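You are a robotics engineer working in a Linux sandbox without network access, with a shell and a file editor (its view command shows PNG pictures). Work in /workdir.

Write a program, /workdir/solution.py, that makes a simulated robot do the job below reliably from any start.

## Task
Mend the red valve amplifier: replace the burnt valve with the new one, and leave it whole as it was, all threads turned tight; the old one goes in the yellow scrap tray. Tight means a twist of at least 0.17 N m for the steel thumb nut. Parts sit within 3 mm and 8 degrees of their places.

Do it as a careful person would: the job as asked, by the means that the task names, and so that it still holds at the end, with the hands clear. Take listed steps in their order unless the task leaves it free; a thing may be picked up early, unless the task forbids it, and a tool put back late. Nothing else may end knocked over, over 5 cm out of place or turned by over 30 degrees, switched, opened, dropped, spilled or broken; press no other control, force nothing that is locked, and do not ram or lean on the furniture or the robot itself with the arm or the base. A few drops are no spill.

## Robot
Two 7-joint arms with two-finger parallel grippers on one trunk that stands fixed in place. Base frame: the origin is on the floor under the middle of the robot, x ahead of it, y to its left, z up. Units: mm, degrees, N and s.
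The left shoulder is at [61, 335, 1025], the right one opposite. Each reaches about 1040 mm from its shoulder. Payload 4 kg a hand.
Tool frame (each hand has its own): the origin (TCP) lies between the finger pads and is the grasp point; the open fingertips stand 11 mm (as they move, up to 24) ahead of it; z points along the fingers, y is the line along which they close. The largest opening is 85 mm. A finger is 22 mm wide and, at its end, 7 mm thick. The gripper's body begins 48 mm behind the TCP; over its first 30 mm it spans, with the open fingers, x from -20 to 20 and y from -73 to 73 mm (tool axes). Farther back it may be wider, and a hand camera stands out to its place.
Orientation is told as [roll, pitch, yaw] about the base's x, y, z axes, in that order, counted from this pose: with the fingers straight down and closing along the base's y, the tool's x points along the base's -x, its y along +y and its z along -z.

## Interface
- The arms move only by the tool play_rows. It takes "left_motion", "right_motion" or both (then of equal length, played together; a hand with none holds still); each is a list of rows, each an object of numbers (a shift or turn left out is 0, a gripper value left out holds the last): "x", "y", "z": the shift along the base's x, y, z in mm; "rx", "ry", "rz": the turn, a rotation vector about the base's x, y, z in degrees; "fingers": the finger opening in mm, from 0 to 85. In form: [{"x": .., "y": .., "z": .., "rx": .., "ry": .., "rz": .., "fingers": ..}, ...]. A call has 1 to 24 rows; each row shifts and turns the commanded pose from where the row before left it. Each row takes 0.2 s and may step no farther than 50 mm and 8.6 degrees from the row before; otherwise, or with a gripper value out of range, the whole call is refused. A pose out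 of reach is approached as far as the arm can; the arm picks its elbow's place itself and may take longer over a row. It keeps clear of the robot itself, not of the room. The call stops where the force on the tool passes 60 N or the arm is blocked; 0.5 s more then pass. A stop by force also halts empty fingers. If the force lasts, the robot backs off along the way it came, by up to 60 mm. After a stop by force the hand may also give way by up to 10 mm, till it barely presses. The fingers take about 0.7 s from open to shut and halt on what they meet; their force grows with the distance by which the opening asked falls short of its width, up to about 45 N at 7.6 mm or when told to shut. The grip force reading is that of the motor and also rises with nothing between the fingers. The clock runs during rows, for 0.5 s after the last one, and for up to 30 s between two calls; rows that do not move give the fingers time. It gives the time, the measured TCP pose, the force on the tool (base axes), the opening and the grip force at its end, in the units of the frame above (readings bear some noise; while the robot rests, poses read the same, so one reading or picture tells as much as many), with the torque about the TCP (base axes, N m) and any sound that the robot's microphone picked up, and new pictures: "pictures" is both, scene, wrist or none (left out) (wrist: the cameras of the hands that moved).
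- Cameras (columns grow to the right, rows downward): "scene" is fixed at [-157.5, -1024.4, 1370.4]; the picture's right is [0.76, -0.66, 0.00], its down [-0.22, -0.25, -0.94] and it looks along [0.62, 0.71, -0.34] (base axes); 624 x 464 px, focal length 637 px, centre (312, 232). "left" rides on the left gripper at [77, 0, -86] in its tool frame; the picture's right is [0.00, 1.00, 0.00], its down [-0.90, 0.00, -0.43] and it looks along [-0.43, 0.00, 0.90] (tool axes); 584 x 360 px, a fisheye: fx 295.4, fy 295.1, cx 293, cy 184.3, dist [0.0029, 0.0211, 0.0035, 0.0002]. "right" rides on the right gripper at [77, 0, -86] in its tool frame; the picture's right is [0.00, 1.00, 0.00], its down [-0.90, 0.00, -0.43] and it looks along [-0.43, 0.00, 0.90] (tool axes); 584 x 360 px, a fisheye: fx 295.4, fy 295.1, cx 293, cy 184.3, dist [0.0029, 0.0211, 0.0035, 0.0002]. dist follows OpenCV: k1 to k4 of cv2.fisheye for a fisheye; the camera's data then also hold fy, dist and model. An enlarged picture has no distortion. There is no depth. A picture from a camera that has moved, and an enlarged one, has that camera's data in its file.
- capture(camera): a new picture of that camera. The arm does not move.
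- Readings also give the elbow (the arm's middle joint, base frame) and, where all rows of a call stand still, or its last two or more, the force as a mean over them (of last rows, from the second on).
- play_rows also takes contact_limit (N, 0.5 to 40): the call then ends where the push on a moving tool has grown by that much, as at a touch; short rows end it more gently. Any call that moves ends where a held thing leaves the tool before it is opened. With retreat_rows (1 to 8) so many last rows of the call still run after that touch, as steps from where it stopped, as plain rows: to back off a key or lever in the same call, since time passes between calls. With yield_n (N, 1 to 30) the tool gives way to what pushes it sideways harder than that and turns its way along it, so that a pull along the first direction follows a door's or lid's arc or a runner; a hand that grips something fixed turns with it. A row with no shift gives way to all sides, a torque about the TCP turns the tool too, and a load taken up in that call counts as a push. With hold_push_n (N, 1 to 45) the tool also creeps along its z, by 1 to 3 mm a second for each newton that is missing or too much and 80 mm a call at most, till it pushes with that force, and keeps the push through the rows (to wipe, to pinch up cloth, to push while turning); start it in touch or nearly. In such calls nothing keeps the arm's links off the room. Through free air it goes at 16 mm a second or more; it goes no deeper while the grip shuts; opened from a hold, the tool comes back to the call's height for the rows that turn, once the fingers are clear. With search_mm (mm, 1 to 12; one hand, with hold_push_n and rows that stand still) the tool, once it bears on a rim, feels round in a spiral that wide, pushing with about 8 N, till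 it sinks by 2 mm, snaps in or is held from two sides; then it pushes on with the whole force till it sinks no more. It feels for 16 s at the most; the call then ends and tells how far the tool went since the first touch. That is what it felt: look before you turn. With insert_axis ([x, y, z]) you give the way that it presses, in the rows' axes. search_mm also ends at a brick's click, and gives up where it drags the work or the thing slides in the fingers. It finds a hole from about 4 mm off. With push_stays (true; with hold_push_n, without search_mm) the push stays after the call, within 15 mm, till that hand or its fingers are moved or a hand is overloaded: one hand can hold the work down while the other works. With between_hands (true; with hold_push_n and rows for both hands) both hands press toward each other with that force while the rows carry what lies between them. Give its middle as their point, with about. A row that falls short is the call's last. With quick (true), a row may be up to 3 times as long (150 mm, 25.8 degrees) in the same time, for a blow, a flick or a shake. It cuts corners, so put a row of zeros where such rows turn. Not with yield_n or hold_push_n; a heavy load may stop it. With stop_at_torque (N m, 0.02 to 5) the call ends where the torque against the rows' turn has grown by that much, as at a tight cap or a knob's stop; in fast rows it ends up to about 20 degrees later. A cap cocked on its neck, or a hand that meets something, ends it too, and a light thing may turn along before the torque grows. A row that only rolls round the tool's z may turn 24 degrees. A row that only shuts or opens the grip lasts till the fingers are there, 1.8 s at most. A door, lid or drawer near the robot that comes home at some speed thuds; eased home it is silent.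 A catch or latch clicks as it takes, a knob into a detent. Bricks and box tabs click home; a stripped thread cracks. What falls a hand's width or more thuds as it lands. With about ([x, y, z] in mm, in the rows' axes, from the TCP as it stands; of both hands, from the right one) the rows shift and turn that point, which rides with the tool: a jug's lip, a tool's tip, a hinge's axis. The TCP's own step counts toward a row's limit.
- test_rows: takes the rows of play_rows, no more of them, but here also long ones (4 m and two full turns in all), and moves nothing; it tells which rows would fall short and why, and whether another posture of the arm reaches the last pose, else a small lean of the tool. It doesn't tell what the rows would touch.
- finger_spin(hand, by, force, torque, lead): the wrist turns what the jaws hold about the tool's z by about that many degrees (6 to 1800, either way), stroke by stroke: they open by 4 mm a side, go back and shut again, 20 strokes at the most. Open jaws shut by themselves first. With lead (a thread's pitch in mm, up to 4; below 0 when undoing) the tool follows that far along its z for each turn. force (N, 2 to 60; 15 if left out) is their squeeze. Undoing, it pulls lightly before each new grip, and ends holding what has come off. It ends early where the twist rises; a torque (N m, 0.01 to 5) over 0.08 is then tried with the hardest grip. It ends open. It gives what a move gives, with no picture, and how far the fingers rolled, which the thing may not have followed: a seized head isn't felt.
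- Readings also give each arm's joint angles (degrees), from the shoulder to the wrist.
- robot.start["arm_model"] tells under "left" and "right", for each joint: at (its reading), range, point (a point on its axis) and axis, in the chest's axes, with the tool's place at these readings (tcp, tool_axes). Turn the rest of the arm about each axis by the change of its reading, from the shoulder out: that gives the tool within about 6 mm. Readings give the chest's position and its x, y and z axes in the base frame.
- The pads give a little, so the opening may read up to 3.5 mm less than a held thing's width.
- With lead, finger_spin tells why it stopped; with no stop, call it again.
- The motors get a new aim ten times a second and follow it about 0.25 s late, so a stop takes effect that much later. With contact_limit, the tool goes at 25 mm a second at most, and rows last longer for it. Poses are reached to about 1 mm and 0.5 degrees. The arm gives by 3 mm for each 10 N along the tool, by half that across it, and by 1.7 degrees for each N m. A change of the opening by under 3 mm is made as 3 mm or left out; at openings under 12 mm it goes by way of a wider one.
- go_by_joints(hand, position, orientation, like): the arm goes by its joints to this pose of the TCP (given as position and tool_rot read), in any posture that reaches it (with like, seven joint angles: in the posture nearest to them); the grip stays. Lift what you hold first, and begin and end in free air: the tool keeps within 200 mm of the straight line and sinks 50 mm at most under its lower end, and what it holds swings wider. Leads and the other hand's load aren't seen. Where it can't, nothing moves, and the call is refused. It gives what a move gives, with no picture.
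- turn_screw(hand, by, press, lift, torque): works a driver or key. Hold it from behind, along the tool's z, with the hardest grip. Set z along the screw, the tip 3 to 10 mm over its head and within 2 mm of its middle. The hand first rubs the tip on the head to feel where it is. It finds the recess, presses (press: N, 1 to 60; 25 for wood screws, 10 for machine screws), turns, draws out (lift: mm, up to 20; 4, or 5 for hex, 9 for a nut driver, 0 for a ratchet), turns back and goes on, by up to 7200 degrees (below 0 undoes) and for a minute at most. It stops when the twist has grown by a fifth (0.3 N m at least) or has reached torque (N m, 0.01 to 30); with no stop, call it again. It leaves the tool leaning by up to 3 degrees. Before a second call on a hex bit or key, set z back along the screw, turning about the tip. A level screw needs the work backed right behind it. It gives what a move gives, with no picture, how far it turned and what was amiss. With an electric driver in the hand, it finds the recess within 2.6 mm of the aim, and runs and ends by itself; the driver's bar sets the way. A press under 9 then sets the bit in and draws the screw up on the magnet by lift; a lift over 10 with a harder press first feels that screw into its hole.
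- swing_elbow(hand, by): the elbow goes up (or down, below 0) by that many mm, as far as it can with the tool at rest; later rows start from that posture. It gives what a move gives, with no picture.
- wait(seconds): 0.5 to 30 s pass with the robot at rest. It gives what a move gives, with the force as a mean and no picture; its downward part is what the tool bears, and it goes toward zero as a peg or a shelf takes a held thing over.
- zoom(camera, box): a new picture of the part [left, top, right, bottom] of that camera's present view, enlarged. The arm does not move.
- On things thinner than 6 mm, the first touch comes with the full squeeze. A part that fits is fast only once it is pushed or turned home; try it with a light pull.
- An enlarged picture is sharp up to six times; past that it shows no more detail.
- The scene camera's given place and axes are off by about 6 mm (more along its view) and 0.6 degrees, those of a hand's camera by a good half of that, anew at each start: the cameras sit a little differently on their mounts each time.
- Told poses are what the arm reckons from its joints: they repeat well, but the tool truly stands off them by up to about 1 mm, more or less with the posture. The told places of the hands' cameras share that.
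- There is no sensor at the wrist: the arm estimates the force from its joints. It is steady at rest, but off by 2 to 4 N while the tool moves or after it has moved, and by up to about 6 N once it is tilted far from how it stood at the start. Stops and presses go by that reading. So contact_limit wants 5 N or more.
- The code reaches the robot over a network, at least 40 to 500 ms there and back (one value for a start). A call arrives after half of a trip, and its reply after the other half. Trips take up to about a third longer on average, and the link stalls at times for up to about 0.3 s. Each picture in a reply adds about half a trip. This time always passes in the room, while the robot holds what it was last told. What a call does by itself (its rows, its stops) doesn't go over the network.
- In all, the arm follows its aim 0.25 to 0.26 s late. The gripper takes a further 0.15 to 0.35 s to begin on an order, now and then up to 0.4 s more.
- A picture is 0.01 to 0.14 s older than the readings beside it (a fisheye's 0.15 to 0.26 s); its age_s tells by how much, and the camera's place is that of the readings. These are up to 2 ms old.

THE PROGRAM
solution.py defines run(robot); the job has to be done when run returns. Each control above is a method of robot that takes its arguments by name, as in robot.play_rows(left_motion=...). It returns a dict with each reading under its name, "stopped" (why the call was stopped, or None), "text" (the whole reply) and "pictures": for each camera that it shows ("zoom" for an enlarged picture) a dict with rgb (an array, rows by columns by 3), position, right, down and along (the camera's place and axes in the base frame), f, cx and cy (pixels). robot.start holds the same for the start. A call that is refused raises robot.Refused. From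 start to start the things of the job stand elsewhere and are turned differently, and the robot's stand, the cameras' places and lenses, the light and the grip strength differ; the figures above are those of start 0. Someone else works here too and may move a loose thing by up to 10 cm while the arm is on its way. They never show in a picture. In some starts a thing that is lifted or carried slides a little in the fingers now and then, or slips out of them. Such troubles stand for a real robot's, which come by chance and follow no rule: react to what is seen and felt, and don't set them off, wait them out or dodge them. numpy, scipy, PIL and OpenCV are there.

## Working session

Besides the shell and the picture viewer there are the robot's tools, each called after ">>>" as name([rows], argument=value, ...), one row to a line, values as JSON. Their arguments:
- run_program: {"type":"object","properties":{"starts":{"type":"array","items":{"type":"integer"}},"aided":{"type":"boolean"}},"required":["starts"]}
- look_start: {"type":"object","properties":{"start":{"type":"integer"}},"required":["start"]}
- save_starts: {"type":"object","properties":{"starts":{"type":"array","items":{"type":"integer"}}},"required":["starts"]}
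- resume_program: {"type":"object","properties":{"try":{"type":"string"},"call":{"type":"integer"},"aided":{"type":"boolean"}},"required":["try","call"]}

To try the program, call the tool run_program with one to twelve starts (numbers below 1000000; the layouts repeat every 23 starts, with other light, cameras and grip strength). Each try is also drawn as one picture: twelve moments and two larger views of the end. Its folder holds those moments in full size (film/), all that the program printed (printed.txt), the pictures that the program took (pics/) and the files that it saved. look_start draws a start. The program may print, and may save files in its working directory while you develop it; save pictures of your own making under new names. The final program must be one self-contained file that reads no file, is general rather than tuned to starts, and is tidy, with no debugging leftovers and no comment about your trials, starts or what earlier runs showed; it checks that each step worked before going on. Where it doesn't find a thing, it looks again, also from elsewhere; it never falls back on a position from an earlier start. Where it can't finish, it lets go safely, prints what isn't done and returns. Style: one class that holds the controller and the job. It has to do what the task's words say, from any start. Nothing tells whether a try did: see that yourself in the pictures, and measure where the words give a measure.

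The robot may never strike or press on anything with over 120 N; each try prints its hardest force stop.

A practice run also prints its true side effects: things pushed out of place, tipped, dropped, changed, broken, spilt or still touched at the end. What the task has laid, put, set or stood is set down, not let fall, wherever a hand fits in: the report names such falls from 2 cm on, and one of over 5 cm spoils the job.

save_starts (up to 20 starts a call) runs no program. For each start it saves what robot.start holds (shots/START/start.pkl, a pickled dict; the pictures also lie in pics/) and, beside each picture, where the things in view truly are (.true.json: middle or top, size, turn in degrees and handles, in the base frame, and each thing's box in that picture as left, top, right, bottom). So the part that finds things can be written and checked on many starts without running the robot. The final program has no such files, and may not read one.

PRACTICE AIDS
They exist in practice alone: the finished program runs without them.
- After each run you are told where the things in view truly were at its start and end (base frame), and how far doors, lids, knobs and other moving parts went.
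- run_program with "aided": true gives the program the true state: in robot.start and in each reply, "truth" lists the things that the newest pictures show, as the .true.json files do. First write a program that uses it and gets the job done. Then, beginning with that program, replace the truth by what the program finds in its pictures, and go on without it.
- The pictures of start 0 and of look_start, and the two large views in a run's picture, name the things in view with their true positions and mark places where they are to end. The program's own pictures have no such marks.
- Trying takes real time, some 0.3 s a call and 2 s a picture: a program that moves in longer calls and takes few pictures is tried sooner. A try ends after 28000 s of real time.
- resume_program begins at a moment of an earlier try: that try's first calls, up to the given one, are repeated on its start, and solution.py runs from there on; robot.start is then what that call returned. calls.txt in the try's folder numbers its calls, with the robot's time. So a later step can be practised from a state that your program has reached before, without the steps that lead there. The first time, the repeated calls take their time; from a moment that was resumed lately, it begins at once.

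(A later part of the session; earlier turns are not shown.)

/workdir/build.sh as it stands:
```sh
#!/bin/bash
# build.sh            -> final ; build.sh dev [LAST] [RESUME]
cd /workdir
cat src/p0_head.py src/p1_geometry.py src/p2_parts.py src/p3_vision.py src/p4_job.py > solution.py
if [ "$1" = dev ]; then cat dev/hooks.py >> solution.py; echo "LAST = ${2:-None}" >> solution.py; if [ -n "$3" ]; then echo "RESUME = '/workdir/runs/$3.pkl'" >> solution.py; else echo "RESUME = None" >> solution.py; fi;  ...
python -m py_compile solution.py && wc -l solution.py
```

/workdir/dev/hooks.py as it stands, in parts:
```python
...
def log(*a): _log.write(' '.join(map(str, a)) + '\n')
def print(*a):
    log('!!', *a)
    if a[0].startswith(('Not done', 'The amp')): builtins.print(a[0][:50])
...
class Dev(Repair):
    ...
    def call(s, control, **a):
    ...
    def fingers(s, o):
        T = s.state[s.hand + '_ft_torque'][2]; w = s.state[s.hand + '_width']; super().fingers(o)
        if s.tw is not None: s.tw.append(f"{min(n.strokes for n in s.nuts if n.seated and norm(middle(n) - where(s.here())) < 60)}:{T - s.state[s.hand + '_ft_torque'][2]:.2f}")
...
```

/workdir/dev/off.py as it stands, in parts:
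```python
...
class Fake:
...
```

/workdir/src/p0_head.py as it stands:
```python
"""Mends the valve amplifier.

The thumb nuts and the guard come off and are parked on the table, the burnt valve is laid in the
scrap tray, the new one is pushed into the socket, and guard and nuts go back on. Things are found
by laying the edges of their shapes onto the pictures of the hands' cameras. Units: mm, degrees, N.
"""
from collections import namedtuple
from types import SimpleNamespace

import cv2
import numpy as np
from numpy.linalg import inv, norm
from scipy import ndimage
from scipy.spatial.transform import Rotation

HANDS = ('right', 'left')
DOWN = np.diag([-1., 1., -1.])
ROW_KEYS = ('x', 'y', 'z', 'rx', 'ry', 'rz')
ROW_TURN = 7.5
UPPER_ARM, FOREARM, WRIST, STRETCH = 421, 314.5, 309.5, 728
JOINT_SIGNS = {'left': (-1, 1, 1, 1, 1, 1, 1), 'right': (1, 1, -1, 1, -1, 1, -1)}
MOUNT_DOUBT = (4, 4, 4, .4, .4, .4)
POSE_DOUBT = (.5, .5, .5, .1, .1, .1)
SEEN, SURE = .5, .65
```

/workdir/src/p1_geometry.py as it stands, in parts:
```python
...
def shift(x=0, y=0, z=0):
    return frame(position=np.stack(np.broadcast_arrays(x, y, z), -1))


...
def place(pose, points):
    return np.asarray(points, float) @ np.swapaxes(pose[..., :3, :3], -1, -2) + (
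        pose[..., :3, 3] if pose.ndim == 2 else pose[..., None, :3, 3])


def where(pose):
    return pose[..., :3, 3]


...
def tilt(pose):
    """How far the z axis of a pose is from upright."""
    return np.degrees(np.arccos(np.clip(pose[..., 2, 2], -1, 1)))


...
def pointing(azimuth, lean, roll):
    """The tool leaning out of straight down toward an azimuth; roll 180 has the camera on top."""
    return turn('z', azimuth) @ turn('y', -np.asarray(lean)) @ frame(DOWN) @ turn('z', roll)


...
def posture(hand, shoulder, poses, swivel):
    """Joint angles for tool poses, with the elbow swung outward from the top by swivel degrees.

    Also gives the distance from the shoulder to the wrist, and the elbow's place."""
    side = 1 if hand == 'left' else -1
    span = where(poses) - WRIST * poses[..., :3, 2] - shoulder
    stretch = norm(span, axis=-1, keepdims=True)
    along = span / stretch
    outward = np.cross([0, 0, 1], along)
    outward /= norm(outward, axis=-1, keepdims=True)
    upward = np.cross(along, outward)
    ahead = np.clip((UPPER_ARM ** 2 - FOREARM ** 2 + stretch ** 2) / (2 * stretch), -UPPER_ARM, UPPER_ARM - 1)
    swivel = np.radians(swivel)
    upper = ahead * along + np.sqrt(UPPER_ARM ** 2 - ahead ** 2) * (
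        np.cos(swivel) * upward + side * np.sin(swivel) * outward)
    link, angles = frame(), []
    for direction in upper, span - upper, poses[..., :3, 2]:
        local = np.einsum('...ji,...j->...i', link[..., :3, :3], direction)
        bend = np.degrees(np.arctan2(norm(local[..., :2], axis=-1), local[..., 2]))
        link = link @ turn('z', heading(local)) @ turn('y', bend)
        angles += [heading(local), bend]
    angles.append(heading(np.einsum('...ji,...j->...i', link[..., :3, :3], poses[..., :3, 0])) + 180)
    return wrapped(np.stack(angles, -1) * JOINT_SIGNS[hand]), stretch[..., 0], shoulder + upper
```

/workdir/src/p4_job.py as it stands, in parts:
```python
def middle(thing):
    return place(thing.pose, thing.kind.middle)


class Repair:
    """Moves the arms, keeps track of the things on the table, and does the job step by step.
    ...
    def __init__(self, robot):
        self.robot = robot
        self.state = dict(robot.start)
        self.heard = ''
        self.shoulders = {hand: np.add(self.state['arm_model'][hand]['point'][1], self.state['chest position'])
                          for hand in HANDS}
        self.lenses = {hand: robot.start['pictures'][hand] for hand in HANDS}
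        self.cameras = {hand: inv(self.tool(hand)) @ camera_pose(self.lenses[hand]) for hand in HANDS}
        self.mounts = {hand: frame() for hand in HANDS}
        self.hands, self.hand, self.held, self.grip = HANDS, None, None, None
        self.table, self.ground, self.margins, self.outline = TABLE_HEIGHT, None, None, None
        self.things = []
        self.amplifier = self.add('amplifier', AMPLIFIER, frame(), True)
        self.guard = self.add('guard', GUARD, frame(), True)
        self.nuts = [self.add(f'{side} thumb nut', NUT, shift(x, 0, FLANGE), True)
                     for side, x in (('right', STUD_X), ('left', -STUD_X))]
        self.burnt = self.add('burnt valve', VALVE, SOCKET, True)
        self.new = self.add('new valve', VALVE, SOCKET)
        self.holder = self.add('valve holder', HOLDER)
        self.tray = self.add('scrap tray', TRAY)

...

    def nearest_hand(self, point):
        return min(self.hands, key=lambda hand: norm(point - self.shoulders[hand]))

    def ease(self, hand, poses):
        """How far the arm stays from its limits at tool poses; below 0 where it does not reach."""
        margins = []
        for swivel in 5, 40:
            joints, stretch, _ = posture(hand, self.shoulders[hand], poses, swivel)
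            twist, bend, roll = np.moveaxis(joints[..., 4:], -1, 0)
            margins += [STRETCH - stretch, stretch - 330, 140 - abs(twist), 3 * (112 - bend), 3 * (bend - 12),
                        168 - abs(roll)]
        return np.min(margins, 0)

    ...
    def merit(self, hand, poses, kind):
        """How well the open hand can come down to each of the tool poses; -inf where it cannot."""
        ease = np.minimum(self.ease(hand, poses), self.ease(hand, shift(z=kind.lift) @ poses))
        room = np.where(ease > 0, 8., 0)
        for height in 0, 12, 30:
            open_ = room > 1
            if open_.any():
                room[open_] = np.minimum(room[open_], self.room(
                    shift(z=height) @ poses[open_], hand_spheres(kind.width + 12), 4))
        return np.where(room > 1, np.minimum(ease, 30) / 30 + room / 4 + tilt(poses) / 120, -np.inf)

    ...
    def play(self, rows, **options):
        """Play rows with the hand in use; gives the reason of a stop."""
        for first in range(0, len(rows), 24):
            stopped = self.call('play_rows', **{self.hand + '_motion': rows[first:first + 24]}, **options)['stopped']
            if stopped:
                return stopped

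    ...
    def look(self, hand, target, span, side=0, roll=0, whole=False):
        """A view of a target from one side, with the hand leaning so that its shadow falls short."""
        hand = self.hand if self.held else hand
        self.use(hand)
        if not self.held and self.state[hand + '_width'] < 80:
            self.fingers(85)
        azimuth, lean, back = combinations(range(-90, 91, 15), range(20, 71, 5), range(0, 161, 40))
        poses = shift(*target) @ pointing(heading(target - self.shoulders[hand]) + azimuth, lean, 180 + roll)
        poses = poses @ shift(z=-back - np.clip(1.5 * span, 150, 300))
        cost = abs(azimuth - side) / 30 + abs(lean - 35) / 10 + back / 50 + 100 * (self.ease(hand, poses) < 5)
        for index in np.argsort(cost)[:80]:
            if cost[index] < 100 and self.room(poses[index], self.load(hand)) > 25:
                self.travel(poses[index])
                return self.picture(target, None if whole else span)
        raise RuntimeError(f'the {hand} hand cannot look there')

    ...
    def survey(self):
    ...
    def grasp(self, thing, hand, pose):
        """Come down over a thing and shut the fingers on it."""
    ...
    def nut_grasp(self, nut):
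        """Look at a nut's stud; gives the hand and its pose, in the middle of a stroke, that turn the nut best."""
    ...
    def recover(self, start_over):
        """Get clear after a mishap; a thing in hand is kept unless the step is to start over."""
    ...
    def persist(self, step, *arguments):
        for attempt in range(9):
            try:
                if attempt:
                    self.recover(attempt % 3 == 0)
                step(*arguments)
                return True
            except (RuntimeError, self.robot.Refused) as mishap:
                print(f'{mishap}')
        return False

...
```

```bash
cd /workdir && python - <<'E'
import re
p='src/p4_job.py'; s=open(p).read()
s=s.replace("""            joints, stretch, _ = posture(hand, self.shoulders[hand], poses, swivel)
            twist, bend, roll = np.moveaxis(joints[..., 4:], -1, 0)
            margins += [STRETCH - stretch, stretch - 330, 140 - abs(twist), 3 * (112 - bend), 3 * (bend - 12),
                        168 - abs(roll)]""","""            joints, stretch, elbow_ahead = posture(hand, self.shoulders[hand], poses, swivel)
            twist, bend, roll = np.moveaxis(joints[..., 4:], -1, 0)
            margins += [STRETCH - stretch, stretch - 330, elbow_ahead - 30, 140 - abs(twist),
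                        3 * (112 - bend), 3 * (bend - 12), 168 - abs(roll)]""")
s=s.replace("""        self.heard = ''
        self.shoulders""","""        self.heard, self.attempt, self.dice = '', 0, np.random.default_rng(0)
        self.shoulders""")
s=s.replace("""    def nearest_hand(self, point):""","""    def whim(self, like):
        \"\"\"Chance amounts that vary the choice among poses once a step has failed twice.\"\"\"
        return self.dice.random(np.shape(like)) * max(self.attempt - 1, 0) / 2

    def nearest_hand(self, point):""")
s=s.replace("""        return np.where(room > 1, np.minimum(ease, 30) / 30 + room / 4 + tilt(poses) / 120, -np.inf)""","""        return np.where(room > 1, np.minimum(ease, 30) / 30 + room / 4 + tilt(poses) / 120 + self.whim(room), -np.inf)""")
s=s.replace("""        cost = abs(azimuth - side) / 30 + abs(lean - 35) / 10 + back / 50 + 100 * (self.ease(hand, poses) < 5)
""","""        cost = abs(azimuth - side) / 30 + abs(lean - 35) / 10 + back / 50 + 2 * self.whim(lean)
        cost += 100 * (self.ease(hand, poses) < 5)
""")
s=s.replace("""        for attempt in range(9):
            try:
                if attempt:
                    self.recover(attempt % 3 == 0)""","""        for self.attempt in range(9):
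            try:
                if self.attempt:
                    self.recover(self.attempt % 3 == 0)""")
open(p,'w').write(s)
p='src/p1_geometry.py'; s=open(p).read()
s=s.replace("Also gives the distance from the shoulder to the wrist, and the elbow's place.","Also gives the distance from the shoulder to the wrist, and how far the elbow stands out toward it.")
s=s.replace("stretch[..., 0], shoulder + upper","stretch[..., 0], np.cross(upper, outward)[..., 2]")
open(p,'w').write(s)
E
cat > /tmp/t.py <<'E'
exec(open('/workdir/dev/off.py').read())
j=Repair(Fake())
for x in (300,400,500,700):
  for lean in (0,20,35):
    p=shift(x,-335,1000)@pointing(0,lean,180)
    print(x,lean,posture('right',j.shoulders['right'],p,5))
E
python /tmp/t.py; grep -n "posture(" src/*.py dev/dry.py dev/hooks.py
```

```text
300 0 (array([-147.26,    6.65, -150.81,  120.95,    3.58,   64.91,   -5.23]), array(374.12), array(-40.99))
300 20 (array([-169.83,   21.23, -173.69,  134.81,    4.98,   46.43,   -6.68]), array(299.21), array(-149.98))
300 35 (array([-173.34,   31.86, -177.41,  146.01,    7.14,   31.07,   -8.99]), array(237.9), array(-220.58))
400 0 (array([-23.2 ,   8.61, -26.59, 107.05,   4.23,  65.29,  -4.91]), array(445.52), array(57.97))
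400 20 (array([-144.27,    6.23, -147.76,  124.31,    6.65,   41.14,   -7.3 ]), array(356.2), array(-37.07))
400 35 (array([-163.26,   12.96, -166.86,  137.92,   13.56,   20.19,  -14.29]), array(282.16), array(-90.33))
500 0 (array([ -8.46,  20.86, -11.88,  89.82,   4.48,  69.8 ,  -4.21]), array(526.31), array(148.27))
500 20 (array([-22.44,   9.05, -25.75, 110.31,   7.11,  41.7 ,  -6.83]), array(429.21), array(61.27))
500 35 (array([-58.28,   4.3 , -61.53, 125.43,  16.05,  18.09, -15.73]), array(350.18), array(16.66))
700 0 (array([-1.66, 51.43, -5.85, 34.63,  4.58, 94.07, -1.67]), array(702.88), array(329.03))
700 20 (array([-4.51, 33.89, -8.05, 71.79,  6.08, 54.68, -4.04]), array(599.1), array(234.04))
700 35 (array([ -6.8 ,  26.73, -10.01,  91.62,  10.76,  27.29,  -8.78]), array(518.32), array(188.04))
src/p1_geometry.py:85:def posture(hand, shoulder, poses, swivel):
src/p4_job.py:59:            joints, stretch, elbow_ahead = posture(hand, self.shoulders[hand], poses, swivel)
src/p4_job.py:165:        like = posture(self.hand, self.shoulders[self.hand], goal, 20)[0]
dev/dry.py:17:            p = s.step(p, r); j = posture(s.hand, s.shoulders[s.hand], p, 25)[0]
```

```bash
cd /workdir && ./build.sh dev && python dev/dry.py 018_start0 2>&1 | tail -20
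```

```text
1338 solution.py
   take right thumb nut right [ 616.29 -148.29  829.46] lean 0 ease 97.0
   put right thumb nut [ 629.98 -468.37  756.96] lean 0 ease 39.0
   take left thumb nut left [623.7  103.6  829.46] lean 0 ease 98.0
   put left thumb nut [559.98 196.63 756.96] lean 0 ease 90.0
   take guard right [619.94 -24.34 872.93] lean 30 ease 78.0
   put guard [ 699.98 -643.37  798.96] lean 30 ease 47.0
   take burnt valve left [606.45 -74.9  856.96] lean 60 ease 41.0
   put burnt valve [929.32 194.31 769.69] lean 30 ease 23.0
   take new valve right [ 758.89 -423.62  776.5 ] lean 45 ease 56.0
   put new valve [618.65 -68.32 835.46] lean 45 ease 41.0
   take guard right [ 698.57 -644.79  826.43] lean 30 ease 47.0
   put guard [620.   -22.34 844.85] lean 30 ease 78.0
   take right thumb nut right [ 629.98 -468.37  774.96] lean 0 ease 39.0
   take left thumb nut left [559.98 196.63 774.96] lean 0 ease 90.0
The amplifier is mended.
018_start0 rows 2522 cpu 1.4
```

>>> run_program(starts=[1,4,6,7,9,10,12,14,16,17,18,21], aided=true)

```text
start 1: the program ran to its end; ended at 1453 s after 680 calls; force stops 0; side effects: none; picture: runs/022_start1/film.png
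truly, at the start (base frame, mm): red valve amplifier middle [690.0, 45.0, 799.0], turned -89.0 degrees; black valve guard middle [661.0, 44.0, 840.0], turned -89.0 degrees; small valve middle [660.0, 104.0, 828.0], turned -89.0 degrees; small valve middle [661.0, 64.0, 828.0], turned -89.0 degrees; new valve middle [675.0, -198.0, 766.0], turned -11.0 degrees; steel thumb nut middle [659.0, 170.0, 807.0], turned -89.0 degrees; steel thumb nut middle [663.0, -82.0, 807.0], turned -89.0 degrees; burnt valve middle [662.0, -2.0, 837.0], turned -89.0 degrees; yellow scrap tray top [940.0, 254.0, 754.0], turned -100.0 degrees; wooden valve holder middle [653.0, -244.0, 762.0], turned -109.0 degrees; blue cloth middle [718.0, 360.0, 771.0], its own corners [[605.0, 340.0, 751.0], [709.0, 360.0, 751.0], [843.0, 433.0, 752.0], [680.0, 318.0, 754.0]], 18% lying open
truly, at the end (base frame, mm): red valve amplifier middle [690.0, 45.0, 799.0], turned -89.0 degrees; black valve guard middle [661.0, 45.0, 840.0], turned -89.0 degrees; small valve middle [660.0, 104.0, 828.0], turned -89.0 degrees; small valve middle [661.0, 64.0, 828.0], turned -89.0 degrees; new valve middle [661.0, 0.0, 838.0], turned -92.0 degrees; steel thumb nut middle [658.0, 170.0, 807.0], turned -79.0 degrees; steel thumb nut middle [663.0, -82.0, 807.0], turned -78.0 degrees; burnt valve middle [938.0, 252.0, 770.0], turned 60.0 degrees; yellow scrap tray top [940.0, 254.0, 754.0], turned -100.0 degrees; blue cloth middle [718.0, 360.0, 771.0], its own corners [[605.0, 340.0, 751.0], [709.0, 360.0, 751.0], [843.0, 433.0, 752.0], [680.0, 318.0, 754.0]], 18% lying open; wooden valve holder middle [638.0, -271.0, 762.0], turned -109.0 degrees
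The amplifier is mended.

start 4: the program ran to its end; ended at 1446 s after 701 calls; force stops 0; side effects: none; picture: runs/022_start4/film.png
truly, at the start (base frame, mm): red valve amplifier middle [679.0, 57.0, 799.0], turned -75.0 degrees; black valve guard middle [651.0, 50.0, 840.0], turned -75.0 degrees; small valve middle [636.0, 108.0, 828.0], turned -75.0 degrees; small valve middle [646.0, 69.0, 828.0], turned -75.0 degrees; new valve middle [675.0, -319.0, 766.0], turned 62.0 degrees; steel thumb nut middle [619.0, 171.0, 807.0], turned -75.0 degrees; steel thumb nut middle [683.0, -72.0, 807.0], turned -75.0 degrees; burnt valve middle [663.0, 5.0, 837.0], turned -75.0 degrees; yellow scrap tray top [923.0, 189.0, 754.0], turned -88.0 degrees
truly, at the end (base frame, mm): red valve amplifier middle [676.0, 56.0, 799.0], turned -74.0 degrees; black valve guard middle [648.0, 49.0, 840.0], turned -74.0 degrees; small valve middle [643.0, 67.0, 828.0], turned -74.0 degrees; new valve middle [660.0, 3.0, 837.0], turned 150.0 degrees; steel thumb nut middle [595.0, 138.0, 806.0], turned -8.0 degrees; steel thumb nut middle [683.0, -74.0, 807.0], turned 161.0 degrees; burnt valve middle [924.0, 189.0, 769.0], turned 83.0 degrees; yellow scrap tray top [923.0, 189.0, 754.0], turned -88.0 degrees; blue cloth middle [718.0, 310.0, 771.0], its own corners [[605.0, 290.0, 751.0], [709.0, 310.0, 751.0], [843.0, 383.0, 752.0], [680.0, 268.0, 754.0]], 18% lying open; wooden valve holder middle [753.0, -344.0, 762.0], turned -105.0 degrees
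Not done: screw the left thumb nut tight

start 6: the program ran to its end; ended at 1437 s after 553 calls; force stops 0; side effects: none; picture: runs/022_start6/film.png
truly, at the start (base frame, mm): red valve amplifier middle [605.0, 7.0, 799.0], turned -79.0 degrees; black valve guard middle [576.0, 2.0, 840.0], turned -79.0 degrees; small valve middle [565.0, 61.0, 828.0], turned -79.0 degrees; small valve middle [572.0, 21.0, 828.0], turned -79.0 degrees; new valve middle [697.0, -208.0, 766.0], turned -92.0 degrees; steel thumb nut middle [552.0, 125.0, 807.0], turned -79.0 degrees; steel thumb nut middle [601.0, -122.0, 807.0], turned -79.0 degrees; burnt valve middle [585.0, -43.0, 837.0], turned -79.0 degrees; yellow scrap tray top [893.0, 279.0, 754.0], turned -98.0 degrees; wooden valve holder middle [650.0, -250.0, 762.0], turned -90.0 degrees; blue cloth middle [668.0, 360.0, 771.0], its own corners [[555.0, 340.0, 751.0], [659.0, 360.0, 751.0], [793.0, 433.0, 752.0], [630.0, 318.0, 754.0]], 18% lying open
truly, at the end (base frame, mm): red valve amplifier middle [605.0, 7.0, 799.0], turned -79.0 degrees; black valve guard middle [576.0, 2.0, 840.0], turned -79.0 degrees; new valve middle [585.0, -43.0, 837.0], turned 176.0 degrees; steel thumb nut middle [552.0, 125.0, 807.0], turned -65.0 degrees; steel thumb nut middle [601.0, -122.0, 807.0], turned -68.0 degrees; burnt valve middle [892.0, 275.0, 770.0], turned 62.0 degrees; yellow scrap tray top [893.0, 279.0, 754.0], turned -98.0 degrees; blue cloth middle [668.0, 360.0, 771.0], its own corners [[555.0, 340.0, 751.0], [659.0, 360.0, 751.0], [793.0, 433.0, 752.0], [630.0, 318.0, 754.0]], 18% lying open; wooden valve holder middle [620.0, -248.0, 762.0], turned -90.0 degrees
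The amplifier is mended.

start 7: the program ran to its end; ended at 1470 s after 585 calls; force stops 0; side effects: none; picture: runs/022_start7/film.png
truly, at the start (base frame, mm): red valve amplifier middle [627.0, 45.0, 799.0], turned -75.0 degrees; black valve guard middle [599.0, 37.0, 840.0], turned -75.0 degrees; small valve middle [583.0, 95.0, 828.0], turned -75.0 degrees; small valve middle [593.0, 57.0, 828.0], turned -75.0 degrees; new valve middle [549.0, -308.0, 766.0], turned 8.0 degrees; steel thumb nut middle [566.0, 159.0, 807.0], turned -75.0 degrees; steel thumb nut middle [632.0, -84.0, 807.0], turned -75.0 degrees; burnt valve middle [611.0, -7.0, 837.0], turned -75.0 degrees; yellow scrap tray top [871.0, 203.0, 754.0], turned -72.0 degrees; wooden valve holder middle [662.0, -257.0, 762.0], turned -101.0 degrees; blue cloth middle [668.0, 310.0, 771.0], its own corners [[555.0, 290.0, 751.0], [659.0, 310.0, 751.0], [793.0, 383.0, 752.0], [630.0, 268.0, 754.0]], 18% lying open
truly, at the end (base frame, mm): red valve amplifier middle [627.0, 45.0, 799.0], turned -75.0 degrees; black valve guard middle [598.0, 38.0, 840.0], turned -74.0 degrees; small valve middle [583.0, 95.0, 828.0], turned -75.0 degrees; small valve middle [593.0, 57.0, 828.0], turned -75.0 degrees; new valve middle [610.0, -8.0, 837.0], turned 25.0 degrees; steel thumb nut middle [565.0, 159.0, 807.0], turned -63.0 degrees; steel thumb nut middle [632.0, -84.0, 807.0], turned -64.0 degrees; burnt valve middle [869.0, 200.0, 770.0], turned 48.0 degrees; yellow scrap tray top [871.0, 203.0, 754.0], turned -72.0 degrees; blue cloth middle [668.0, 310.0, 771.0], its own corners [[555.0, 290.0, 751.0], [659.0, 310.0, 751.0], [793.0, 383.0, 752.0], [630.0, 268.0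, 754.0]], 18% lying open; wooden valve holder middle [662.0, -257.0, 762.0], turned -101.0 degrees
The amplifier is mended.

start 9: the program ran to its end; ended at 1354 s after 562 calls; force stops 0; side effects: none; picture: runs/022_start9/film.png
truly, at the start (base frame, mm): red valve amplifier middle [622.0, 44.0, 799.0], turned -77.0 degrees; black valve guard middle [593.0, 37.0, 840.0], turned -77.0 degrees; small valve middle [579.0, 96.0, 828.0], turned -77.0 degrees; small valve middle [588.0, 57.0, 828.0], turned -77.0 degrees; new valve middle [573.0, -220.0, 766.0], turned 66.0 degrees; steel thumb nut middle [565.0, 160.0, 807.0], turned -77.0 degrees; steel thumb nut middle [621.0, -86.0, 807.0], turned -77.0 degrees; burnt valve middle [603.0, -8.0, 837.0], turned -77.0 degrees; yellow scrap tray top [860.0, 292.0, 754.0], turned -91.0 degrees; wooden valve holder middle [624.0, -243.0, 762.0], turned -129.0 degrees; blue cloth middle [668.0, 360.0, 771.0], its own corners [[555.0, 340.0, 751.0], [659.0, 360.0, 751.0], [793.0, 433.0, 752.0], [630.0, 318.0, 754.0]], 18% lying open
truly, at the end (base frame, mm): red valve amplifier middle [621.0, 44.0, 799.0], turned -77.0 degrees; black valve guard middle [592.0, 39.0, 840.0], turned -77.0 degrees; small valve middle [579.0, 96.0, 828.0], turned -77.0 degrees; small valve middle [588.0, 57.0, 828.0], turned -77.0 degrees; new valve middle [603.0, -8.0, 837.0], turned -84.0 degrees; steel thumb nut middle [564.0, 160.0, 807.0], turned -70.0 degrees; steel thumb nut middle [621.0, -86.0, 807.0], turned -159.0 degrees; burnt valve middle [858.0, 287.0, 770.0], turned 50.0 degrees; yellow scrap tray top [860.0, 292.0, 754.0], turned -91.0 degrees; blue cloth middle [668.0, 360.0, 771.0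], its own corners [[555.0, 340.0, 751.0], [659.0, 360.0, 751.0], [793.0, 433.0, 752.0], [630.0, 318.0, 754.0]], 18% lying open; wooden valve holder middle [650.0, -259.0, 762.0], turned -130.0 degrees
The amplifier is mended.

start 10: the program ran to its end; ended at 1540 s after 710 calls; force stops 0; side effects: none; picture: runs/022_start10/film.png
truly, at the start (base frame, mm): red valve amplifier middle [550.0, -392.0, 799.0], turned -143.0 degrees; black valve guard middle [532.0, -369.0, 840.0], turned -143.0 degrees; small valve middle [580.0, -332.0, 828.0], turned -143.0 degrees; small valve middle [548.0, -357.0, 828.0], turned -143.0 degrees; new valve middle [374.0, -622.0, 765.0], turned -25.0 degrees; steel thumb nut middle [633.0, -292.0, 807.0], turned -143.0 degrees; steel thumb nut middle [432.0, -445.0, 807.0], turned -143.0 degrees; burnt valve middle [496.0, -397.0, 837.0], turned -143.0 degrees; yellow scrap tray top [900.0, -427.0, 754.0], turned -146.0 degrees; wooden valve holder middle [324.0, -609.0, 762.0], turned -117.0 degrees
truly, at the end (base frame, mm): red valve amplifier middle [550.0, -392.0, 799.0], turned -143.0 degrees; black valve guard middle [533.0, -368.0, 840.0], turned -143.0 degrees; small valve middle [580.0, -333.0, 828.0], turned -143.0 degrees; small valve middle [548.0, -357.0, 828.0], turned -143.0 degrees; new valve middle [496.0, -397.0, 837.0], turned -113.0 degrees; steel thumb nut middle [633.0, -292.0, 807.0], turned -131.0 degrees; steel thumb nut middle [432.0, -446.0, 807.0], turned -43.0 degrees; burnt valve middle [899.0, -431.0, 770.0], turned -118.0 degrees; yellow scrap tray top [900.0, -427.0, 754.0], turned -146.0 degrees; wooden valve holder middle [298.0, -595.0, 762.0], turned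 -117.0 degrees; blue cloth middle [798.0, -217.0, 771.0], its own corners [[704.0, -152.0, 751.0], [791.0, -211.0, 751.0], [938.0, -255.0, 752.0], [741.0, -220.0, 754.0]], 18% lying open; yellow scrap tray middle [900.0, -427.0, 765.0], turned -146.0 degrees
The amplifier is mended.

start 12: the program ran to its end; ended at 1955 s after 735 calls; force stops 0; side effects: none; picture: runs/022_start12/film.png
truly, at the start (base frame, mm): red valve amplifier middle [653.0, -7.0, 799.0], turned -86.0 degrees; black valve guard middle [624.0, -9.0, 840.0], turned -86.0 degrees; small valve middle [620.0, 51.0, 828.0], turned -86.0 degrees; small valve middle [623.0, 11.0, 828.0], turned -86.0 degrees; new valve middle [611.0, -230.0, 766.0], turned 141.0 degrees; steel thumb nut middle [615.0, 117.0, 807.0], turned -86.0 degrees; steel thumb nut middle [633.0, -135.0, 807.0], turned -86.0 degrees; burnt valve middle [627.0, -55.0, 837.0], turned -86.0 degrees; yellow scrap tray top [884.0, 159.0, 754.0], turned -77.0 degrees; wooden valve holder middle [691.0, -288.0, 762.0], turned -86.0 degrees; blue cloth middle [668.0, 310.0, 771.0], its own corners [[555.0, 290.0, 751.0], [659.0, 310.0, 751.0], [793.0, 383.0, 752.0], [630.0, 268.0, 754.0]], 18% lying open
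truly, at the end (base frame, mm): red valve amplifier middle [653.0, -7.0, 799.0], turned -86.0 degrees; black valve guard middle [625.0, -8.0, 840.0], turned -86.0 degrees; small valve middle [619.0, 51.0, 828.0], turned -86.0 degrees; small valve middle [622.0, 11.0, 828.0], turned -86.0 degrees; new valve middle [627.0, -55.0, 837.0], turned 50.0 degrees; steel thumb nut middle [615.0, 117.0, 807.0], turned -80.0 degrees; steel thumb nut middle [633.0, -135.0, 807.0], turned -123.0 degrees; burnt valve middle [883.0, 155.0, 770.0], turned 55.0 degrees; yellow scrap tray top [885.0, 159.0, 754.0], turned -77.0 degrees; blue cloth middle [668.0, 310.0, 771.0], its own corners [[555.0, 290.0, 751.0], [659.0, 310.0, 751.0], [793.0, 383.0, 752.0], [630.0, 268.0, 754.0]], 18% lying open; wooden valve holder middle [691.0, -288.0, 762.0], turned -86.0 degrees
The amplifier is mended.

start 14: the program ran to its end; ended at 1299 s after 596 calls; force stops 0; side effects: none; picture: runs/022_start14/film.png
truly, at the start (base frame, mm): red valve amplifier middle [638.0, -21.0, 799.0], turned -82.0 degrees; black valve guard middle [609.0, -25.0, 840.0], turned -82.0 degrees; small valve middle [600.0, 34.0, 828.0], turned -82.0 degrees; small valve middle [606.0, -6.0, 828.0], turned -82.0 degrees; new valve middle [682.0, -286.0, 803.0], turned -122.0 degrees; steel thumb nut middle [590.0, 99.0, 807.0], turned -82.0 degrees; steel thumb nut middle [627.0, -150.0, 807.0], turned -82.0 degrees; burnt valve middle [615.0, -71.0, 837.0], turned -82.0 degrees; yellow scrap tray top [883.0, 192.0, 754.0], turned -83.0 degrees; wooden valve holder middle [682.0, -286.0, 762.0], turned -122.0 degrees; blue cloth middle [668.0, 310.0, 771.0], its own corners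 [[555.0, 290.0, 751.0], [659.0, 310.0, 751.0], [793.0, 383.0, 752.0], [630.0, 268.0, 754.0]], 18% lying open
truly, at the end (base frame, mm): red valve amplifier middle [638.0, -21.0, 799.0], turned -82.0 degrees; black valve guard middle [609.0, -24.0, 840.0], turned -82.0 degrees; new valve middle [615.0, -71.0, 837.0], turned -97.0 degrees; steel thumb nut middle [590.0, 99.0, 807.0], turned -70.0 degrees; steel thumb nut middle [627.0, -150.0, 807.0], turned 157.0 degrees; burnt valve middle [886.0, 189.0, 770.0], turned 102.0 degrees; yellow scrap tray top [884.0, 192.0, 754.0], turned -83.0 degrees; blue cloth middle [668.0, 310.0, 771.0], its own corners [[555.0, 290.0, 751.0], [659.0, 310.0, 751.0], [793.0, 383.0, 752.0], [630.0, 268.0, 754.0]], 18% lying open; wooden valve holder middle [682.0, -286.0, 762.0], turned -122.0 degrees
The amplifier is mended.

start 16: the program ran to its end; ended at 1509 s after 693 calls; force stops 0; side effects: none; picture: runs/022_start16/film.png
truly, at the start (base frame, mm): red valve amplifier middle [698.0, -111.0, 799.0], turned -103.0 degrees; black valve guard middle [669.0, -104.0, 840.0], turned -103.0 degrees; small valve middle [683.0, -46.0, 828.0], turned -103.0 degrees; small valve middle [674.0, -85.0, 828.0], turned -103.0 degrees; new valve middle [577.0, -404.0, 766.0], turned -162.0 degrees; steel thumb nut middle [697.0, 19.0, 807.0], turned -103.0 degrees; steel thumb nut middle [641.0, -227.0, 807.0], turned -103.0 degrees; burnt valve middle [659.0, -149.0, 837.0], turned -103.0 degrees; yellow scrap tray top [854.0, 168.0, 754.0], turned -101.0 degrees
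truly, at the end (base frame, mm): red valve amplifier middle [698.0, -111.0, 799.0], turned -103.0 degrees; black valve guard middle [668.0, -103.0, 840.0], turned 77.0 degrees; new valve middle [658.0, -149.0, 837.0], turned -79.0 degrees; steel thumb nut middle [697.0, 19.0, 807.0], turned 113.0 degrees; steel thumb nut middle [640.0, -227.0, 807.0], turned 109.0 degrees; burnt valve middle [852.0, 164.0, 770.0], turned 40.0 degrees; yellow scrap tray top [854.0, 168.0, 754.0], turned -101.0 degrees; wooden valve holder middle [655.0, -361.0, 762.0], turned -103.0 degrees; blue cloth middle [668.0, 260.0, 771.0], its own corners [[555.0, 240.0, 751.0], [659.0, 260.0, 751.0], [793.0, 333.0, 752.0], [630.0, 218.0, 754.0]], 18% lying open
The amplifier is mended.

start 17: the program ran to its end; ended at 1318 s after 605 calls; force stops 0; side effects: none; picture: runs/022_start17/film.png
truly, at the start (base frame, mm): red valve amplifier middle [650.0, -113.0, 799.0], turned -79.0 degrees; black valve guard middle [621.0, -119.0, 840.0], turned -79.0 degrees; small valve middle [610.0, -60.0, 828.0], turned -79.0 degrees; small valve middle [617.0, -99.0, 828.0], turned -79.0 degrees; new valve middle [671.0, -358.0, 766.0], turned -103.0 degrees; steel thumb nut middle [597.0, 5.0, 807.0], turned -79.0 degrees; steel thumb nut middle [645.0, -242.0, 807.0], turned -79.0 degrees; burnt valve middle [630.0, -164.0, 837.0], turned -79.0 degrees; yellow scrap tray top [871.0, 195.0, 754.0], turned -68.0 degrees; wooden valve holder middle [621.0, -348.0, 762.0], turned -81.0 degrees
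truly, at the end (base frame, mm): red valve amplifier middle [650.0, -113.0, 799.0], turned -79.0 degrees; black valve guard middle [620.0, -117.0, 840.0], turned 101.0 degrees; small valve middle [609.0, -60.0, 828.0], turned -79.0 degrees; small valve middle [617.0, -99.0, 828.0], turned -79.0 degrees; new valve middle [629.0, -164.0, 837.0], turned 116.0 degrees; steel thumb nut middle [597.0, 5.0, 807.0], turned -36.0 degrees; steel thumb nut middle [645.0, -242.0, 807.0], turned -69.0 degrees; burnt valve middle [868.0, 193.0, 770.0], turned 52.0 degrees; yellow scrap tray top [871.0, 195.0, 754.0], turned -68.0 degrees; wooden valve holder middle [591.0, -347.0, 762.0], turned -81.0 degrees; blue cloth middle [668.0, 260.0, 771.0], its own corners [[555.0, 240.0, 751.0], [659.0, 260.0, 751.0], [793.0, 333.0, 752.0], [630.0, 218.0, 754.0]], 18% lying open
The amplifier is mended.

start 18: the program ran to its end; ended at 74 s after 72 calls; force stops 0; side effects: none; picture: runs/022_start18/film.png
truly, at the start (base frame, mm): red valve amplifier middle [481.0, -396.0, 799.0], turned -145.0 degrees; black valve guard middle [465.0, -371.0, 840.0], turned -145.0 degrees; small valve middle [514.0, -337.0, 828.0], turned -145.0 degrees; small valve middle [481.0, -360.0, 828.0], turned -145.0 degrees; new valve middle [302.0, -655.0, 766.0], turned 140.0 degrees; steel thumb nut middle [568.0, -299.0, 807.0], turned -145.0 degrees; steel thumb nut middle [361.0, -444.0, 807.0], turned -145.0 degrees; burnt valve middle [427.0, -398.0, 837.0], turned -145.0 degrees; yellow scrap tray top [780.0, -400.0, 754.0], turned -136.0 degrees; wooden valve holder middle [351.0, -586.0, 762.0], turned -165.0 degrees
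truly, at the end (base frame, mm): red valve amplifier middle [481.0, -396.0, 799.0], turned -145.0 degrees; black valve guard middle [465.0, -371.0, 840.0], turned -145.0 degrees; small valve middle [514.0, -337.0, 828.0], turned -145.0 degrees; small valve middle [481.0, -360.0, 828.0], turned -145.0 degrees; new valve middle [302.0, -655.0, 766.0], turned 140.0 degrees; steel thumb nut middle [568.0, -299.0, 807.0], turned -145.0 degrees; steel thumb nut middle [361.0, -444.0, 807.0], turned -145.0 degrees; burnt valve middle [427.0, -398.0, 837.0], turned -145.0 degrees; yellow scrap tray top [780.0, -400.0, 754.0], turned -136.0 degrees; wooden valve holder middle [351.0, -586.0, 762.0], turned -165.0 degrees; yellow scrap tray middle [780.0, -400.0, 765.0], turned -136.0 degrees; blue cloth middle [762.0, -182.0, 771.0], its own corners [[669.0, -116.0, 751.0], [756.0, -176.0, 751.0], [902.0, -220.0, 752.0], [706.0, -185.0, 754.0]], 18% lying open
Not done: look over the table; take off the right

start 21: the program ran to its end; ended at 1155 s after 520 calls; force stops 0; side effects: none; picture: runs/022_start21/film.png
truly, at the start (base frame, mm): red valve amplifier middle [643.0, -3.0, 799.0], turned -95.0 degrees; black valve guard middle [614.0, 0.0, 840.0], turned -95.0 degrees; small valve middle [618.0, 59.0, 828.0], turned -95.0 degrees; small valve middle [615.0, 20.0, 828.0], turned -95.0 degrees; new valve middle [656.0, -262.0, 803.0], turned -103.0 degrees; steel thumb nut middle [624.0, 125.0, 807.0], turned -95.0 degrees; steel thumb nut middle [603.0, -126.0, 807.0], turned -95.0 degrees; burnt valve middle [610.0, -46.0, 837.0], turned -95.0 degrees; yellow scrap tray top [872.0, 245.0, 754.0], turned -70.0 degrees; wooden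 valve holder middle [656.0, -262.0, 762.0], turned -103.0 degrees; blue cloth middle [668.0, 310.0, 771.0], its own corners [[555.0, 290.0, 751.0], [659.0, 310.0, 751.0], [793.0, 383.0, 752.0], [630.0, 268.0, 754.0]], 18% lying open
truly, at the end (base frame, mm): red valve amplifier middle [643.0, -3.0, 799.0], turned -95.0 degrees; black valve guard middle [613.0, -1.0, 840.0], turned -95.0 degrees; small valve middle [618.0, 59.0, 828.0], turned -95.0 degrees; small valve middle [615.0, 20.0, 828.0], turned -95.0 degrees; new valve middle [610.0, -46.0, 837.0], turned -92.0 degrees; steel thumb nut middle [623.0, 125.0, 807.0], turned -82.0 degrees; steel thumb nut middle [603.0, -126.0, 807.0], turned -80.0 degrees; burnt valve middle [876.0, 248.0, 770.0], turned 51.0 degrees; yellow scrap tray top [872.0, 245.0, 754.0], turned -70.0 degrees; blue cloth middle [668.0, 310.0, 771.0], its own corners [[555.0, 290.0, 751.0], [659.0, 310.0, 751.0], [793.0, 383.0, 752.0], [630.0, 268.0, 754.0]], 18% lying open; wooden valve holder middle [656.0, -262.0, 762.0], turned -103.0 degrees
The amplifier is mended.
```

```bash
cd /workdir && for k in 1 4 6 7 9 10 12 14 16 17 18 21; do echo "--- $k"; grep -E '^!!|^==|tighten |^end' runs/022_start$k/log.txt | grep -vE '^==' | cut -c1-260; done
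```

```text
--- 1
!! the new valve did not go home
!! the new valve did not go home
!! the new valve did not go home
!! the new valve did not go home
!! the new valve did not go home
  tighten 24:0.14 21:-0.06 18:0.01 15:-0.09 12:0.06 9:0.00 6:0.03 5:-0.18 4:-0.05 3:-0.02 2:-0.03 1:0.17 0:0.11 -1:0.16 -2:0.28 -3:0.21 z 828.3
  tighten 24:-0.03 21:-0.02 18:-0.08 15:0.02 12:-0.03 9:-0.04 6:-0.08 5:-0.01 4:-0.02 3:-0.02 2:0.04 1:0.19 0:0.17 -1:0.15 -2:0.24 -3:-0.03 -4:0.20 -5:0.15 -6:0.27 -7:0.23 z 828.3
!! The amplifier is mended.
end 1453.4 wall 2276
--- 4
  tighten 27:-0.11 24:0.00 21:0.04 18:0.10 15:-0.06 12:0.02 9:0.01 6:0.00 5:0.02 4:0.24 3:0.05 2:0.17 1:0.13 0:0.15 -1:0.22 -2:0.05 -3:0.23 -4:0.11 -5:0.15 -6:0.26 -7:0.04 -8:0.23 -9:0.14 -10:0.20 -11:0.27 -12:0.15 -13:0.26 -14:0.40 z 829.0
!! the left thumb nut cannot be turned: stopped in row 8 (left hand): the held thing left the tool; the commanded pose is now the measured one
!! the fingers missed the left thumb nut
!! the fingers missed the left thumb nut
!! the fingers missed the left thumb nut
!! the fingers missed the left thumb nut
!! the fingers missed the left thumb nut
!! the fingers missed the left thumb nut
!! the fingers missed the left thumb nut
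!! the fingers missed the left thumb nut
!! the left hand did not get there: stopped in row 4 (left hand): the held thing left the tool; the commanded pose is now the measured one
!! Not done: screw the left thumb nut tight
end 1445.4 wall 2167
--- 6
  tighten 24:-0.05 21:-0.18 18:-0.15 15:-0.03 12:0.01 9:-0.02 6:0.00 5:0.03 4:-0.04 3:0.07 2:-0.07 1:0.32 0:0.13 -1:0.22 -2:0.01 -3:0.21 -4:0.05 -5:0.38 -6:0.30 z 827.8
  tighten 24:-0.16 21:0.04 18:0.00 15:0.00 12:0.06 9:0.15 6:-0.03 5:-0.04 4:0.00 3:0.19 2:0.00 1:0.21 0:0.24 z 828.7
!! The amplifier is mended.
end 1436.8 wall 2174
--- 7
  tighten 24:0.00 21:-0.01 18:0.05 15:0.02 12:0.02 9:0.01 6:-0.01 5:-0.02 4:-0.02 3:-0.01 2:-0.05 1:0.23 0:0.17 -1:0.17 -2:0.17 -3:0.21 -4:0.11 -5:0.10 -6:0.23 -7:0.15 -8:0.16 -9:0.21 -10:0.19 -11:0.15 -12:0.25 -13:0.17 -14:0.13 -15:0.27 -16:0.21 z 828.5
  tighten 24:-0.04 21:-0.05 18:0.01 15:0.07 12:0.05 9:0.03 6:0.03 5:0.02 4:0.00 3:-0.11 2:0.01 1:0.21 0:0.12 -1:0.17 -2:0.13 -3:0.24 -4:0.13 -5:0.07 -6:0.19 -7:0.16 -8:0.05 -9:0.08 -10:0.15 -11:0.08 -12:0.13 -13:0.17 -14:0.09 -15:0.17 -16:0.12 -17:0.09 -18:0.0
!! The amplifier is mended.
end 1470.0 wall 2280
--- 9
  tighten 33:0.02 30:0.02 27:-0.11 24:0.07 21:0.07 18:-0.01 15:-0.02 12:-0.08 9:0.44 8:0.32 z 829.4
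  tighten 24:0.02 21:0.01 18:-0.03 15:0.01 12:-0.01 9:0.01 6:0.03 5:-0.09 4:-0.03 3:-0.01 2:-0.11 1:0.29 0:0.11 -1:0.30 -2:0.30 z 829.3
!! The amplifier is mended.
end 1353.8 wall 2137
--- 10
!! it found no way there; nothing moved
!! it found no way there; nothing moved
!! it found no way there; nothing moved
!! it found no way there; nothing moved
!! it found no way there; nothing moved
!! it found no way there; nothing moved
  tighten 24:0.06 21:0.01 18:0.03 15:-0.05 12:0.10 9:0.10 6:0.23 5:-0.02 4:0.04 3:0.22 2:0.21 z 828.2
  tighten 24:-0.02 21:-0.11 18:-0.01 15:0.21 14:-0.01 11:-0.11 8:-0.07 5:0.16 4:0.02 3:-0.06 2:0.05 1:0.27 0:0.15 -1:-0.03 -2:0.16 -3:0.22 -4:0.25 z 828.4
!! The amplifier is mended.
end 1539.9 wall 2322
--- 12
!! the new valve did not go home
!! the new valve did not go home
!! the new valve did not go home
  tighten 39:-0.16 36:-0.04 33:0.01 30:-0.04 27:0.08 24:-0.02 21:-0.04 18:-0.03 15:0.12 12:0.19 9:0.13 6:0.06 5:0.02 4:-0.17 3:0.17 2:0.17 1:-0.03 0:0.19 -1:0.15 -2:0.34 -3:0.28 z 828.2
  tighten 24:0.06 21:-0.01 18:-0.12 15:-0.03 12:-0.03 9:0.07 6:-0.02 5:0.06 4:-0.17 3:0.00 2:-0.05 1:0.23 0:-0.02 -1:-0.03 -2:-0.15 -3:0.00 -4:0.10 -5:0.13 -6:0.13 -7:0.05 -8:-0.01 -9:0.00 -10:0.00 -11:-0.03 -12:-0.05 -13:0.21 -14:-0.04 -15:-0.02 -16:0.13 -17:
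!! the left thumb nut does not get tight
  tighten -44:-0.05 -45:0.20 -46:0.08 -47:0.30 -48:0.37 z 828.6
!! The amplifier is mended.
end 1954.8 wall 2935
--- 14
!! the right thumb nut seems to have been moved
!! the right thumb nut missed its stud
  tighten 24:0.01 21:0.01 18:0.04 15:-0.10 12:-0.11 9:-0.07 6:0.05 5:-0.09 4:0.08 3:-0.11 2:-0.05 1:0.21 0:0.06 -1:0.11 -2:0.10 -3:-0.07 -4:0.05 -5:0.12 -6:0.12 -7:-0.01 -8:0.07 -9:0.02 -10:0.21 -11:0.23 z 829.4
  tighten 24:-0.03 21:-0.08 18:0.05 15:-0.03 12:-0.02 9:0.07 6:-0.03 5:-0.01 4:0.02 3:0.10 2:-0.05 1:0.27 0:0.14 -1:0.10 -2:0.21 -3:0.16 -4:0.17 -5:0.18 -6:0.20 -7:0.33 -8:0.27 z 829.3
!! The amplifier is mended.
end 1298.8 wall 2124
--- 16
!! there is no way to take the guard
!! the fingers met something on their way down to the guard
!! the right thumb nut missed its stud
  tighten 27:0.03 24:0.01 21:0.04 18:0.00 15:-0.01 12:-0.01 9:0.01 6:0.02 5:0.01 4:-0.02 3:0.38 2:0.16 1:0.14 0:0.21 -1:0.18 -2:0.14 -3:0.19 -4:0.08 -5:0.14 -6:0.28 -7:0.21 z 830.1
  tighten 27:0.08 24:-0.04 21:-0.08 18:-0.05 15:-0.03 12:-0.03 9:-0.04 6:0.03 5:-0.05 4:-0.03 3:0.53 2:0.36 z 828.2
!! The amplifier is mended.
end 1509.4 wall 2238
--- 17
!! the fingers missed the guard
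  tighten 24:0.07 21:-0.04 18:-0.05 15:-0.03 12:0.01 9:0.00 6:0.03 5:0.08 4:-0.12 3:0.02 2:-0.02 1:0.29 0:0.15 -1:0.12 -2:0.15 -3:0.08 -4:0.10 -5:0.10 -6:0.11 -7:0.25 -8:0.13 -9:0.18 -10:0.11 -11:0.30 -12:0.07 -13:0.12 -14:0.26 -15:0.24 z 828.1
  tighten 24:0.12 21:-0.09 18:-0.14 15:0.14 12:-0.01 9:-0.06 6:-0.01 5:-0.10 4:-0.09 3:0.04 2:-0.11 1:0.08 0:0.37 -1:0.28 z 828.6
!! The amplifier is mended.
end 1318.4 wall 2050
--- 18
!! it found no way there; nothing moved
!! it found no way there; nothing moved
!! it found no way there; nothing moved
!! it found no way there; nothing moved
!! it found no way there; nothing moved
!! it found no way there; nothing moved
!! it found no way there; nothing moved
!! it found no way there; nothing moved
!! it found no way there; nothing moved
!! Not done: look over the table; take off the right thumb nut; take off the left thumb nut; take off the guard; lay the burnt valve in the tray; fit the new valve; put the guard back; screw the right thumb nut tight; screw the left thumb nut tight
end 73.7 wall 112
--- 21
  tighten 24:-0.10 21:0.11 18:0.02 15:0.00 12:-0.08 9:0.18 6:-0.08 5:-0.03 4:0.11 3:-0.12 2:-0.02 1:0.28 0:0.27 z 829.2
  tighten 24:0.17 21:0.20 18:0.17 15:-0.11 12:0.01 9:-0.17 6:0.00 5:-0.02 4:-0.02 3:0.01 2:0.05 1:0.22 0:0.22 z 829.1
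!! The amplifier is mended.
end 1155.1 wall 1779
```

```bash
cd /workdir && cat > dev/extra.py <<'E'
def run(robot):
    j = Dev(robot); j.t0 = time.time()
    try:
        j.survey()
        nut = j.nuts[0]
        j.grasp(nut, *j.nut_grasp(nut))
        h = j.hand
        def tr():
            j.call('zoom', camera=h, box=[250, 150, 330, 230])
            T = [t for t in j.state['truth'] if 'nut' in t['name']]
            return min(T, key=lambda t: norm(middle(nut) - t['centre'])) if T else {'yaw': None}
        log(tr())
        def show(tag, pic=True):
            T = j.state[h + '_ft_torque'][2]; rot = j.state[h + '_tool_rot'][2]; w = j.state[h + '_width']
            log(tag, 'T', T, 'rot', rot, 'w', w, 'F', j.state[h + '_grasp_force'], 'nut', tr()['yaw'] if pic else '')
        for k in range(3): j.call('wait', seconds=1); show('wait1', False)
        for k in range(3): j.call('wait', seconds=4); show('wait4', False)
        log(j.state['text'])
        for k in range(14):
            j.play([{'rz': 2.}] + [{}] * 8); show(f'loosen {2 * k + 2}')
        log(j.state['text'])
        for k in range(36):
            j.play([{'rz': -2.5}] + [{}] * 8); show(f'tighten {28 - 2.5 * k - 2.5}')
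        for k in range(3): j.call('wait', seconds=2); show('wait2', False)
        j.fingers(32)
        for k in range(3): j.call('wait', seconds=2); show('open wait2', False)
        show('end')
    except Exception: log('!! CRASH', traceback.format_exc()); builtins.print('CRASH')
E
./build.sh dev
```

```text
1366 solution.py
```

>>> run_program(starts=[7,21], aided=true)

```text
start 7: the program ran to its end; ended at 377 s after 215 calls; force stops 0; side effects: amp guard is still touched; picture: runs/023_start7/film.png
truly, at the start (base frame, mm): red valve amplifier middle [627.0, 45.0, 799.0], turned -75.0 degrees; black valve guard middle [599.0, 37.0, 840.0], turned -75.0 degrees; small valve middle [583.0, 95.0, 828.0], turned -75.0 degrees; small valve middle [593.0, 57.0, 828.0], turned -75.0 degrees; new valve middle [549.0, -308.0, 766.0], turned 8.0 degrees; steel thumb nut middle [566.0, 159.0, 807.0], turned -75.0 degrees; steel thumb nut middle [632.0, -84.0, 807.0], turned -75.0 degrees; burnt valve middle [611.0, -7.0, 837.0], turned -75.0 degrees; yellow scrap tray top [871.0, 203.0, 754.0], turned -72.0 degrees; wooden valve holder middle [662.0, -257.0, 762.0], turned -101.0 degrees; blue cloth middle [668.0, 310.0, 771.0], its own corners [[555.0, 290.0, 751.0], [659.0, 310.0, 751.0], [793.0, 383.0, 752.0], [630.0, 268.0, 754.0]], 18% lying open
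truly, at the end (base frame, mm): red valve amplifier middle [630.0, 47.0, 799.0], turned -74.0 degrees; black valve guard middle [601.0, 39.0, 840.0], turned -74.0 degrees; small valve middle [585.0, 97.0, 828.0], turned -74.0 degrees; small valve middle [596.0, 58.0, 828.0], turned -74.0 degrees; new valve middle [549.0, -308.0, 766.0], turned 8.0 degrees; steel thumb nut middle [567.0, 160.0, 807.0], turned -74.0 degrees; steel thumb nut middle [635.0, -82.0, 807.0], turned -106.0 degrees; burnt valve middle [613.0, -5.0, 837.0], turned -74.0 degrees; yellow scrap tray top [871.0, 203.0, 754.0], turned -72.0 degrees; wooden valve holder middle [662.0, -257.0, 762.0], turned -101.0 degrees; blue cloth middle [668.0, 310.0, 771.0], its own corners [[555.0, 290.0, 751.0], [659.0, 310.0, 751.0], [793.0, 383.0, 752.0], [630.0, 268.0, 754.0]], 18% lying open; yellow scrap tray middle [871.0, 203.0, 765.0], turned -72.0 degrees

start 21: the program ran to its end; ended at 315 s after 214 calls; force stops 0; side effects: amp guard is still touched; picture: runs/023_start21/film.png
truly, at the start (base frame, mm): red valve amplifier middle [643.0, -3.0, 799.0], turned -95.0 degrees; black valve guard middle [614.0, 0.0, 840.0], turned -95.0 degrees; small valve middle [618.0, 59.0, 828.0], turned -95.0 degrees; small valve middle [615.0, 20.0, 828.0], turned -95.0 degrees; new valve middle [656.0, -262.0, 803.0], turned -103.0 degrees; steel thumb nut middle [624.0, 125.0, 807.0], turned -95.0 degrees; steel thumb nut middle [603.0, -126.0, 807.0], turned -95.0 degrees; burnt valve middle [610.0, -46.0, 837.0], turned -95.0 degrees; yellow scrap tray top [872.0, 245.0, 754.0], turned -70.0 degrees; wooden valve holder middle [656.0, -262.0, 762.0], turned -103.0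 degrees; blue cloth middle [668.0, 310.0, 771.0], its own corners [[555.0, 290.0, 751.0], [659.0, 310.0, 751.0], [793.0, 383.0, 752.0], [630.0, 268.0, 754.0]], 18% lying open
truly, at the end (base frame, mm): red valve amplifier middle [644.0, -2.0, 799.0], turned -95.0 degrees; black valve guard middle [615.0, 1.0, 840.0], turned -95.0 degrees; small valve middle [617.0, 21.0, 828.0], turned -95.0 degrees; new valve middle [656.0, -262.0, 803.0], turned -103.0 degrees; steel thumb nut middle [625.0, 126.0, 807.0], turned -95.0 degrees; steel thumb nut middle [605.0, -125.0, 807.0], turned -127.0 degrees; burnt valve middle [611.0, -45.0, 837.0], turned -95.0 degrees; yellow scrap tray top [872.0, 245.0, 754.0], turned -70.0 degrees; wooden valve holder middle [656.0, -262.0, 762.0], turned -103.0 degrees; blue cloth middle [668.0, 310.0, 771.0], its own corners [[555.0, 290.0, 751.0], [659.0, 310.0, 751.0], [793.0, 383.0, 752.0], [630.0, 268.0, 754.0]], 18% lying open
```

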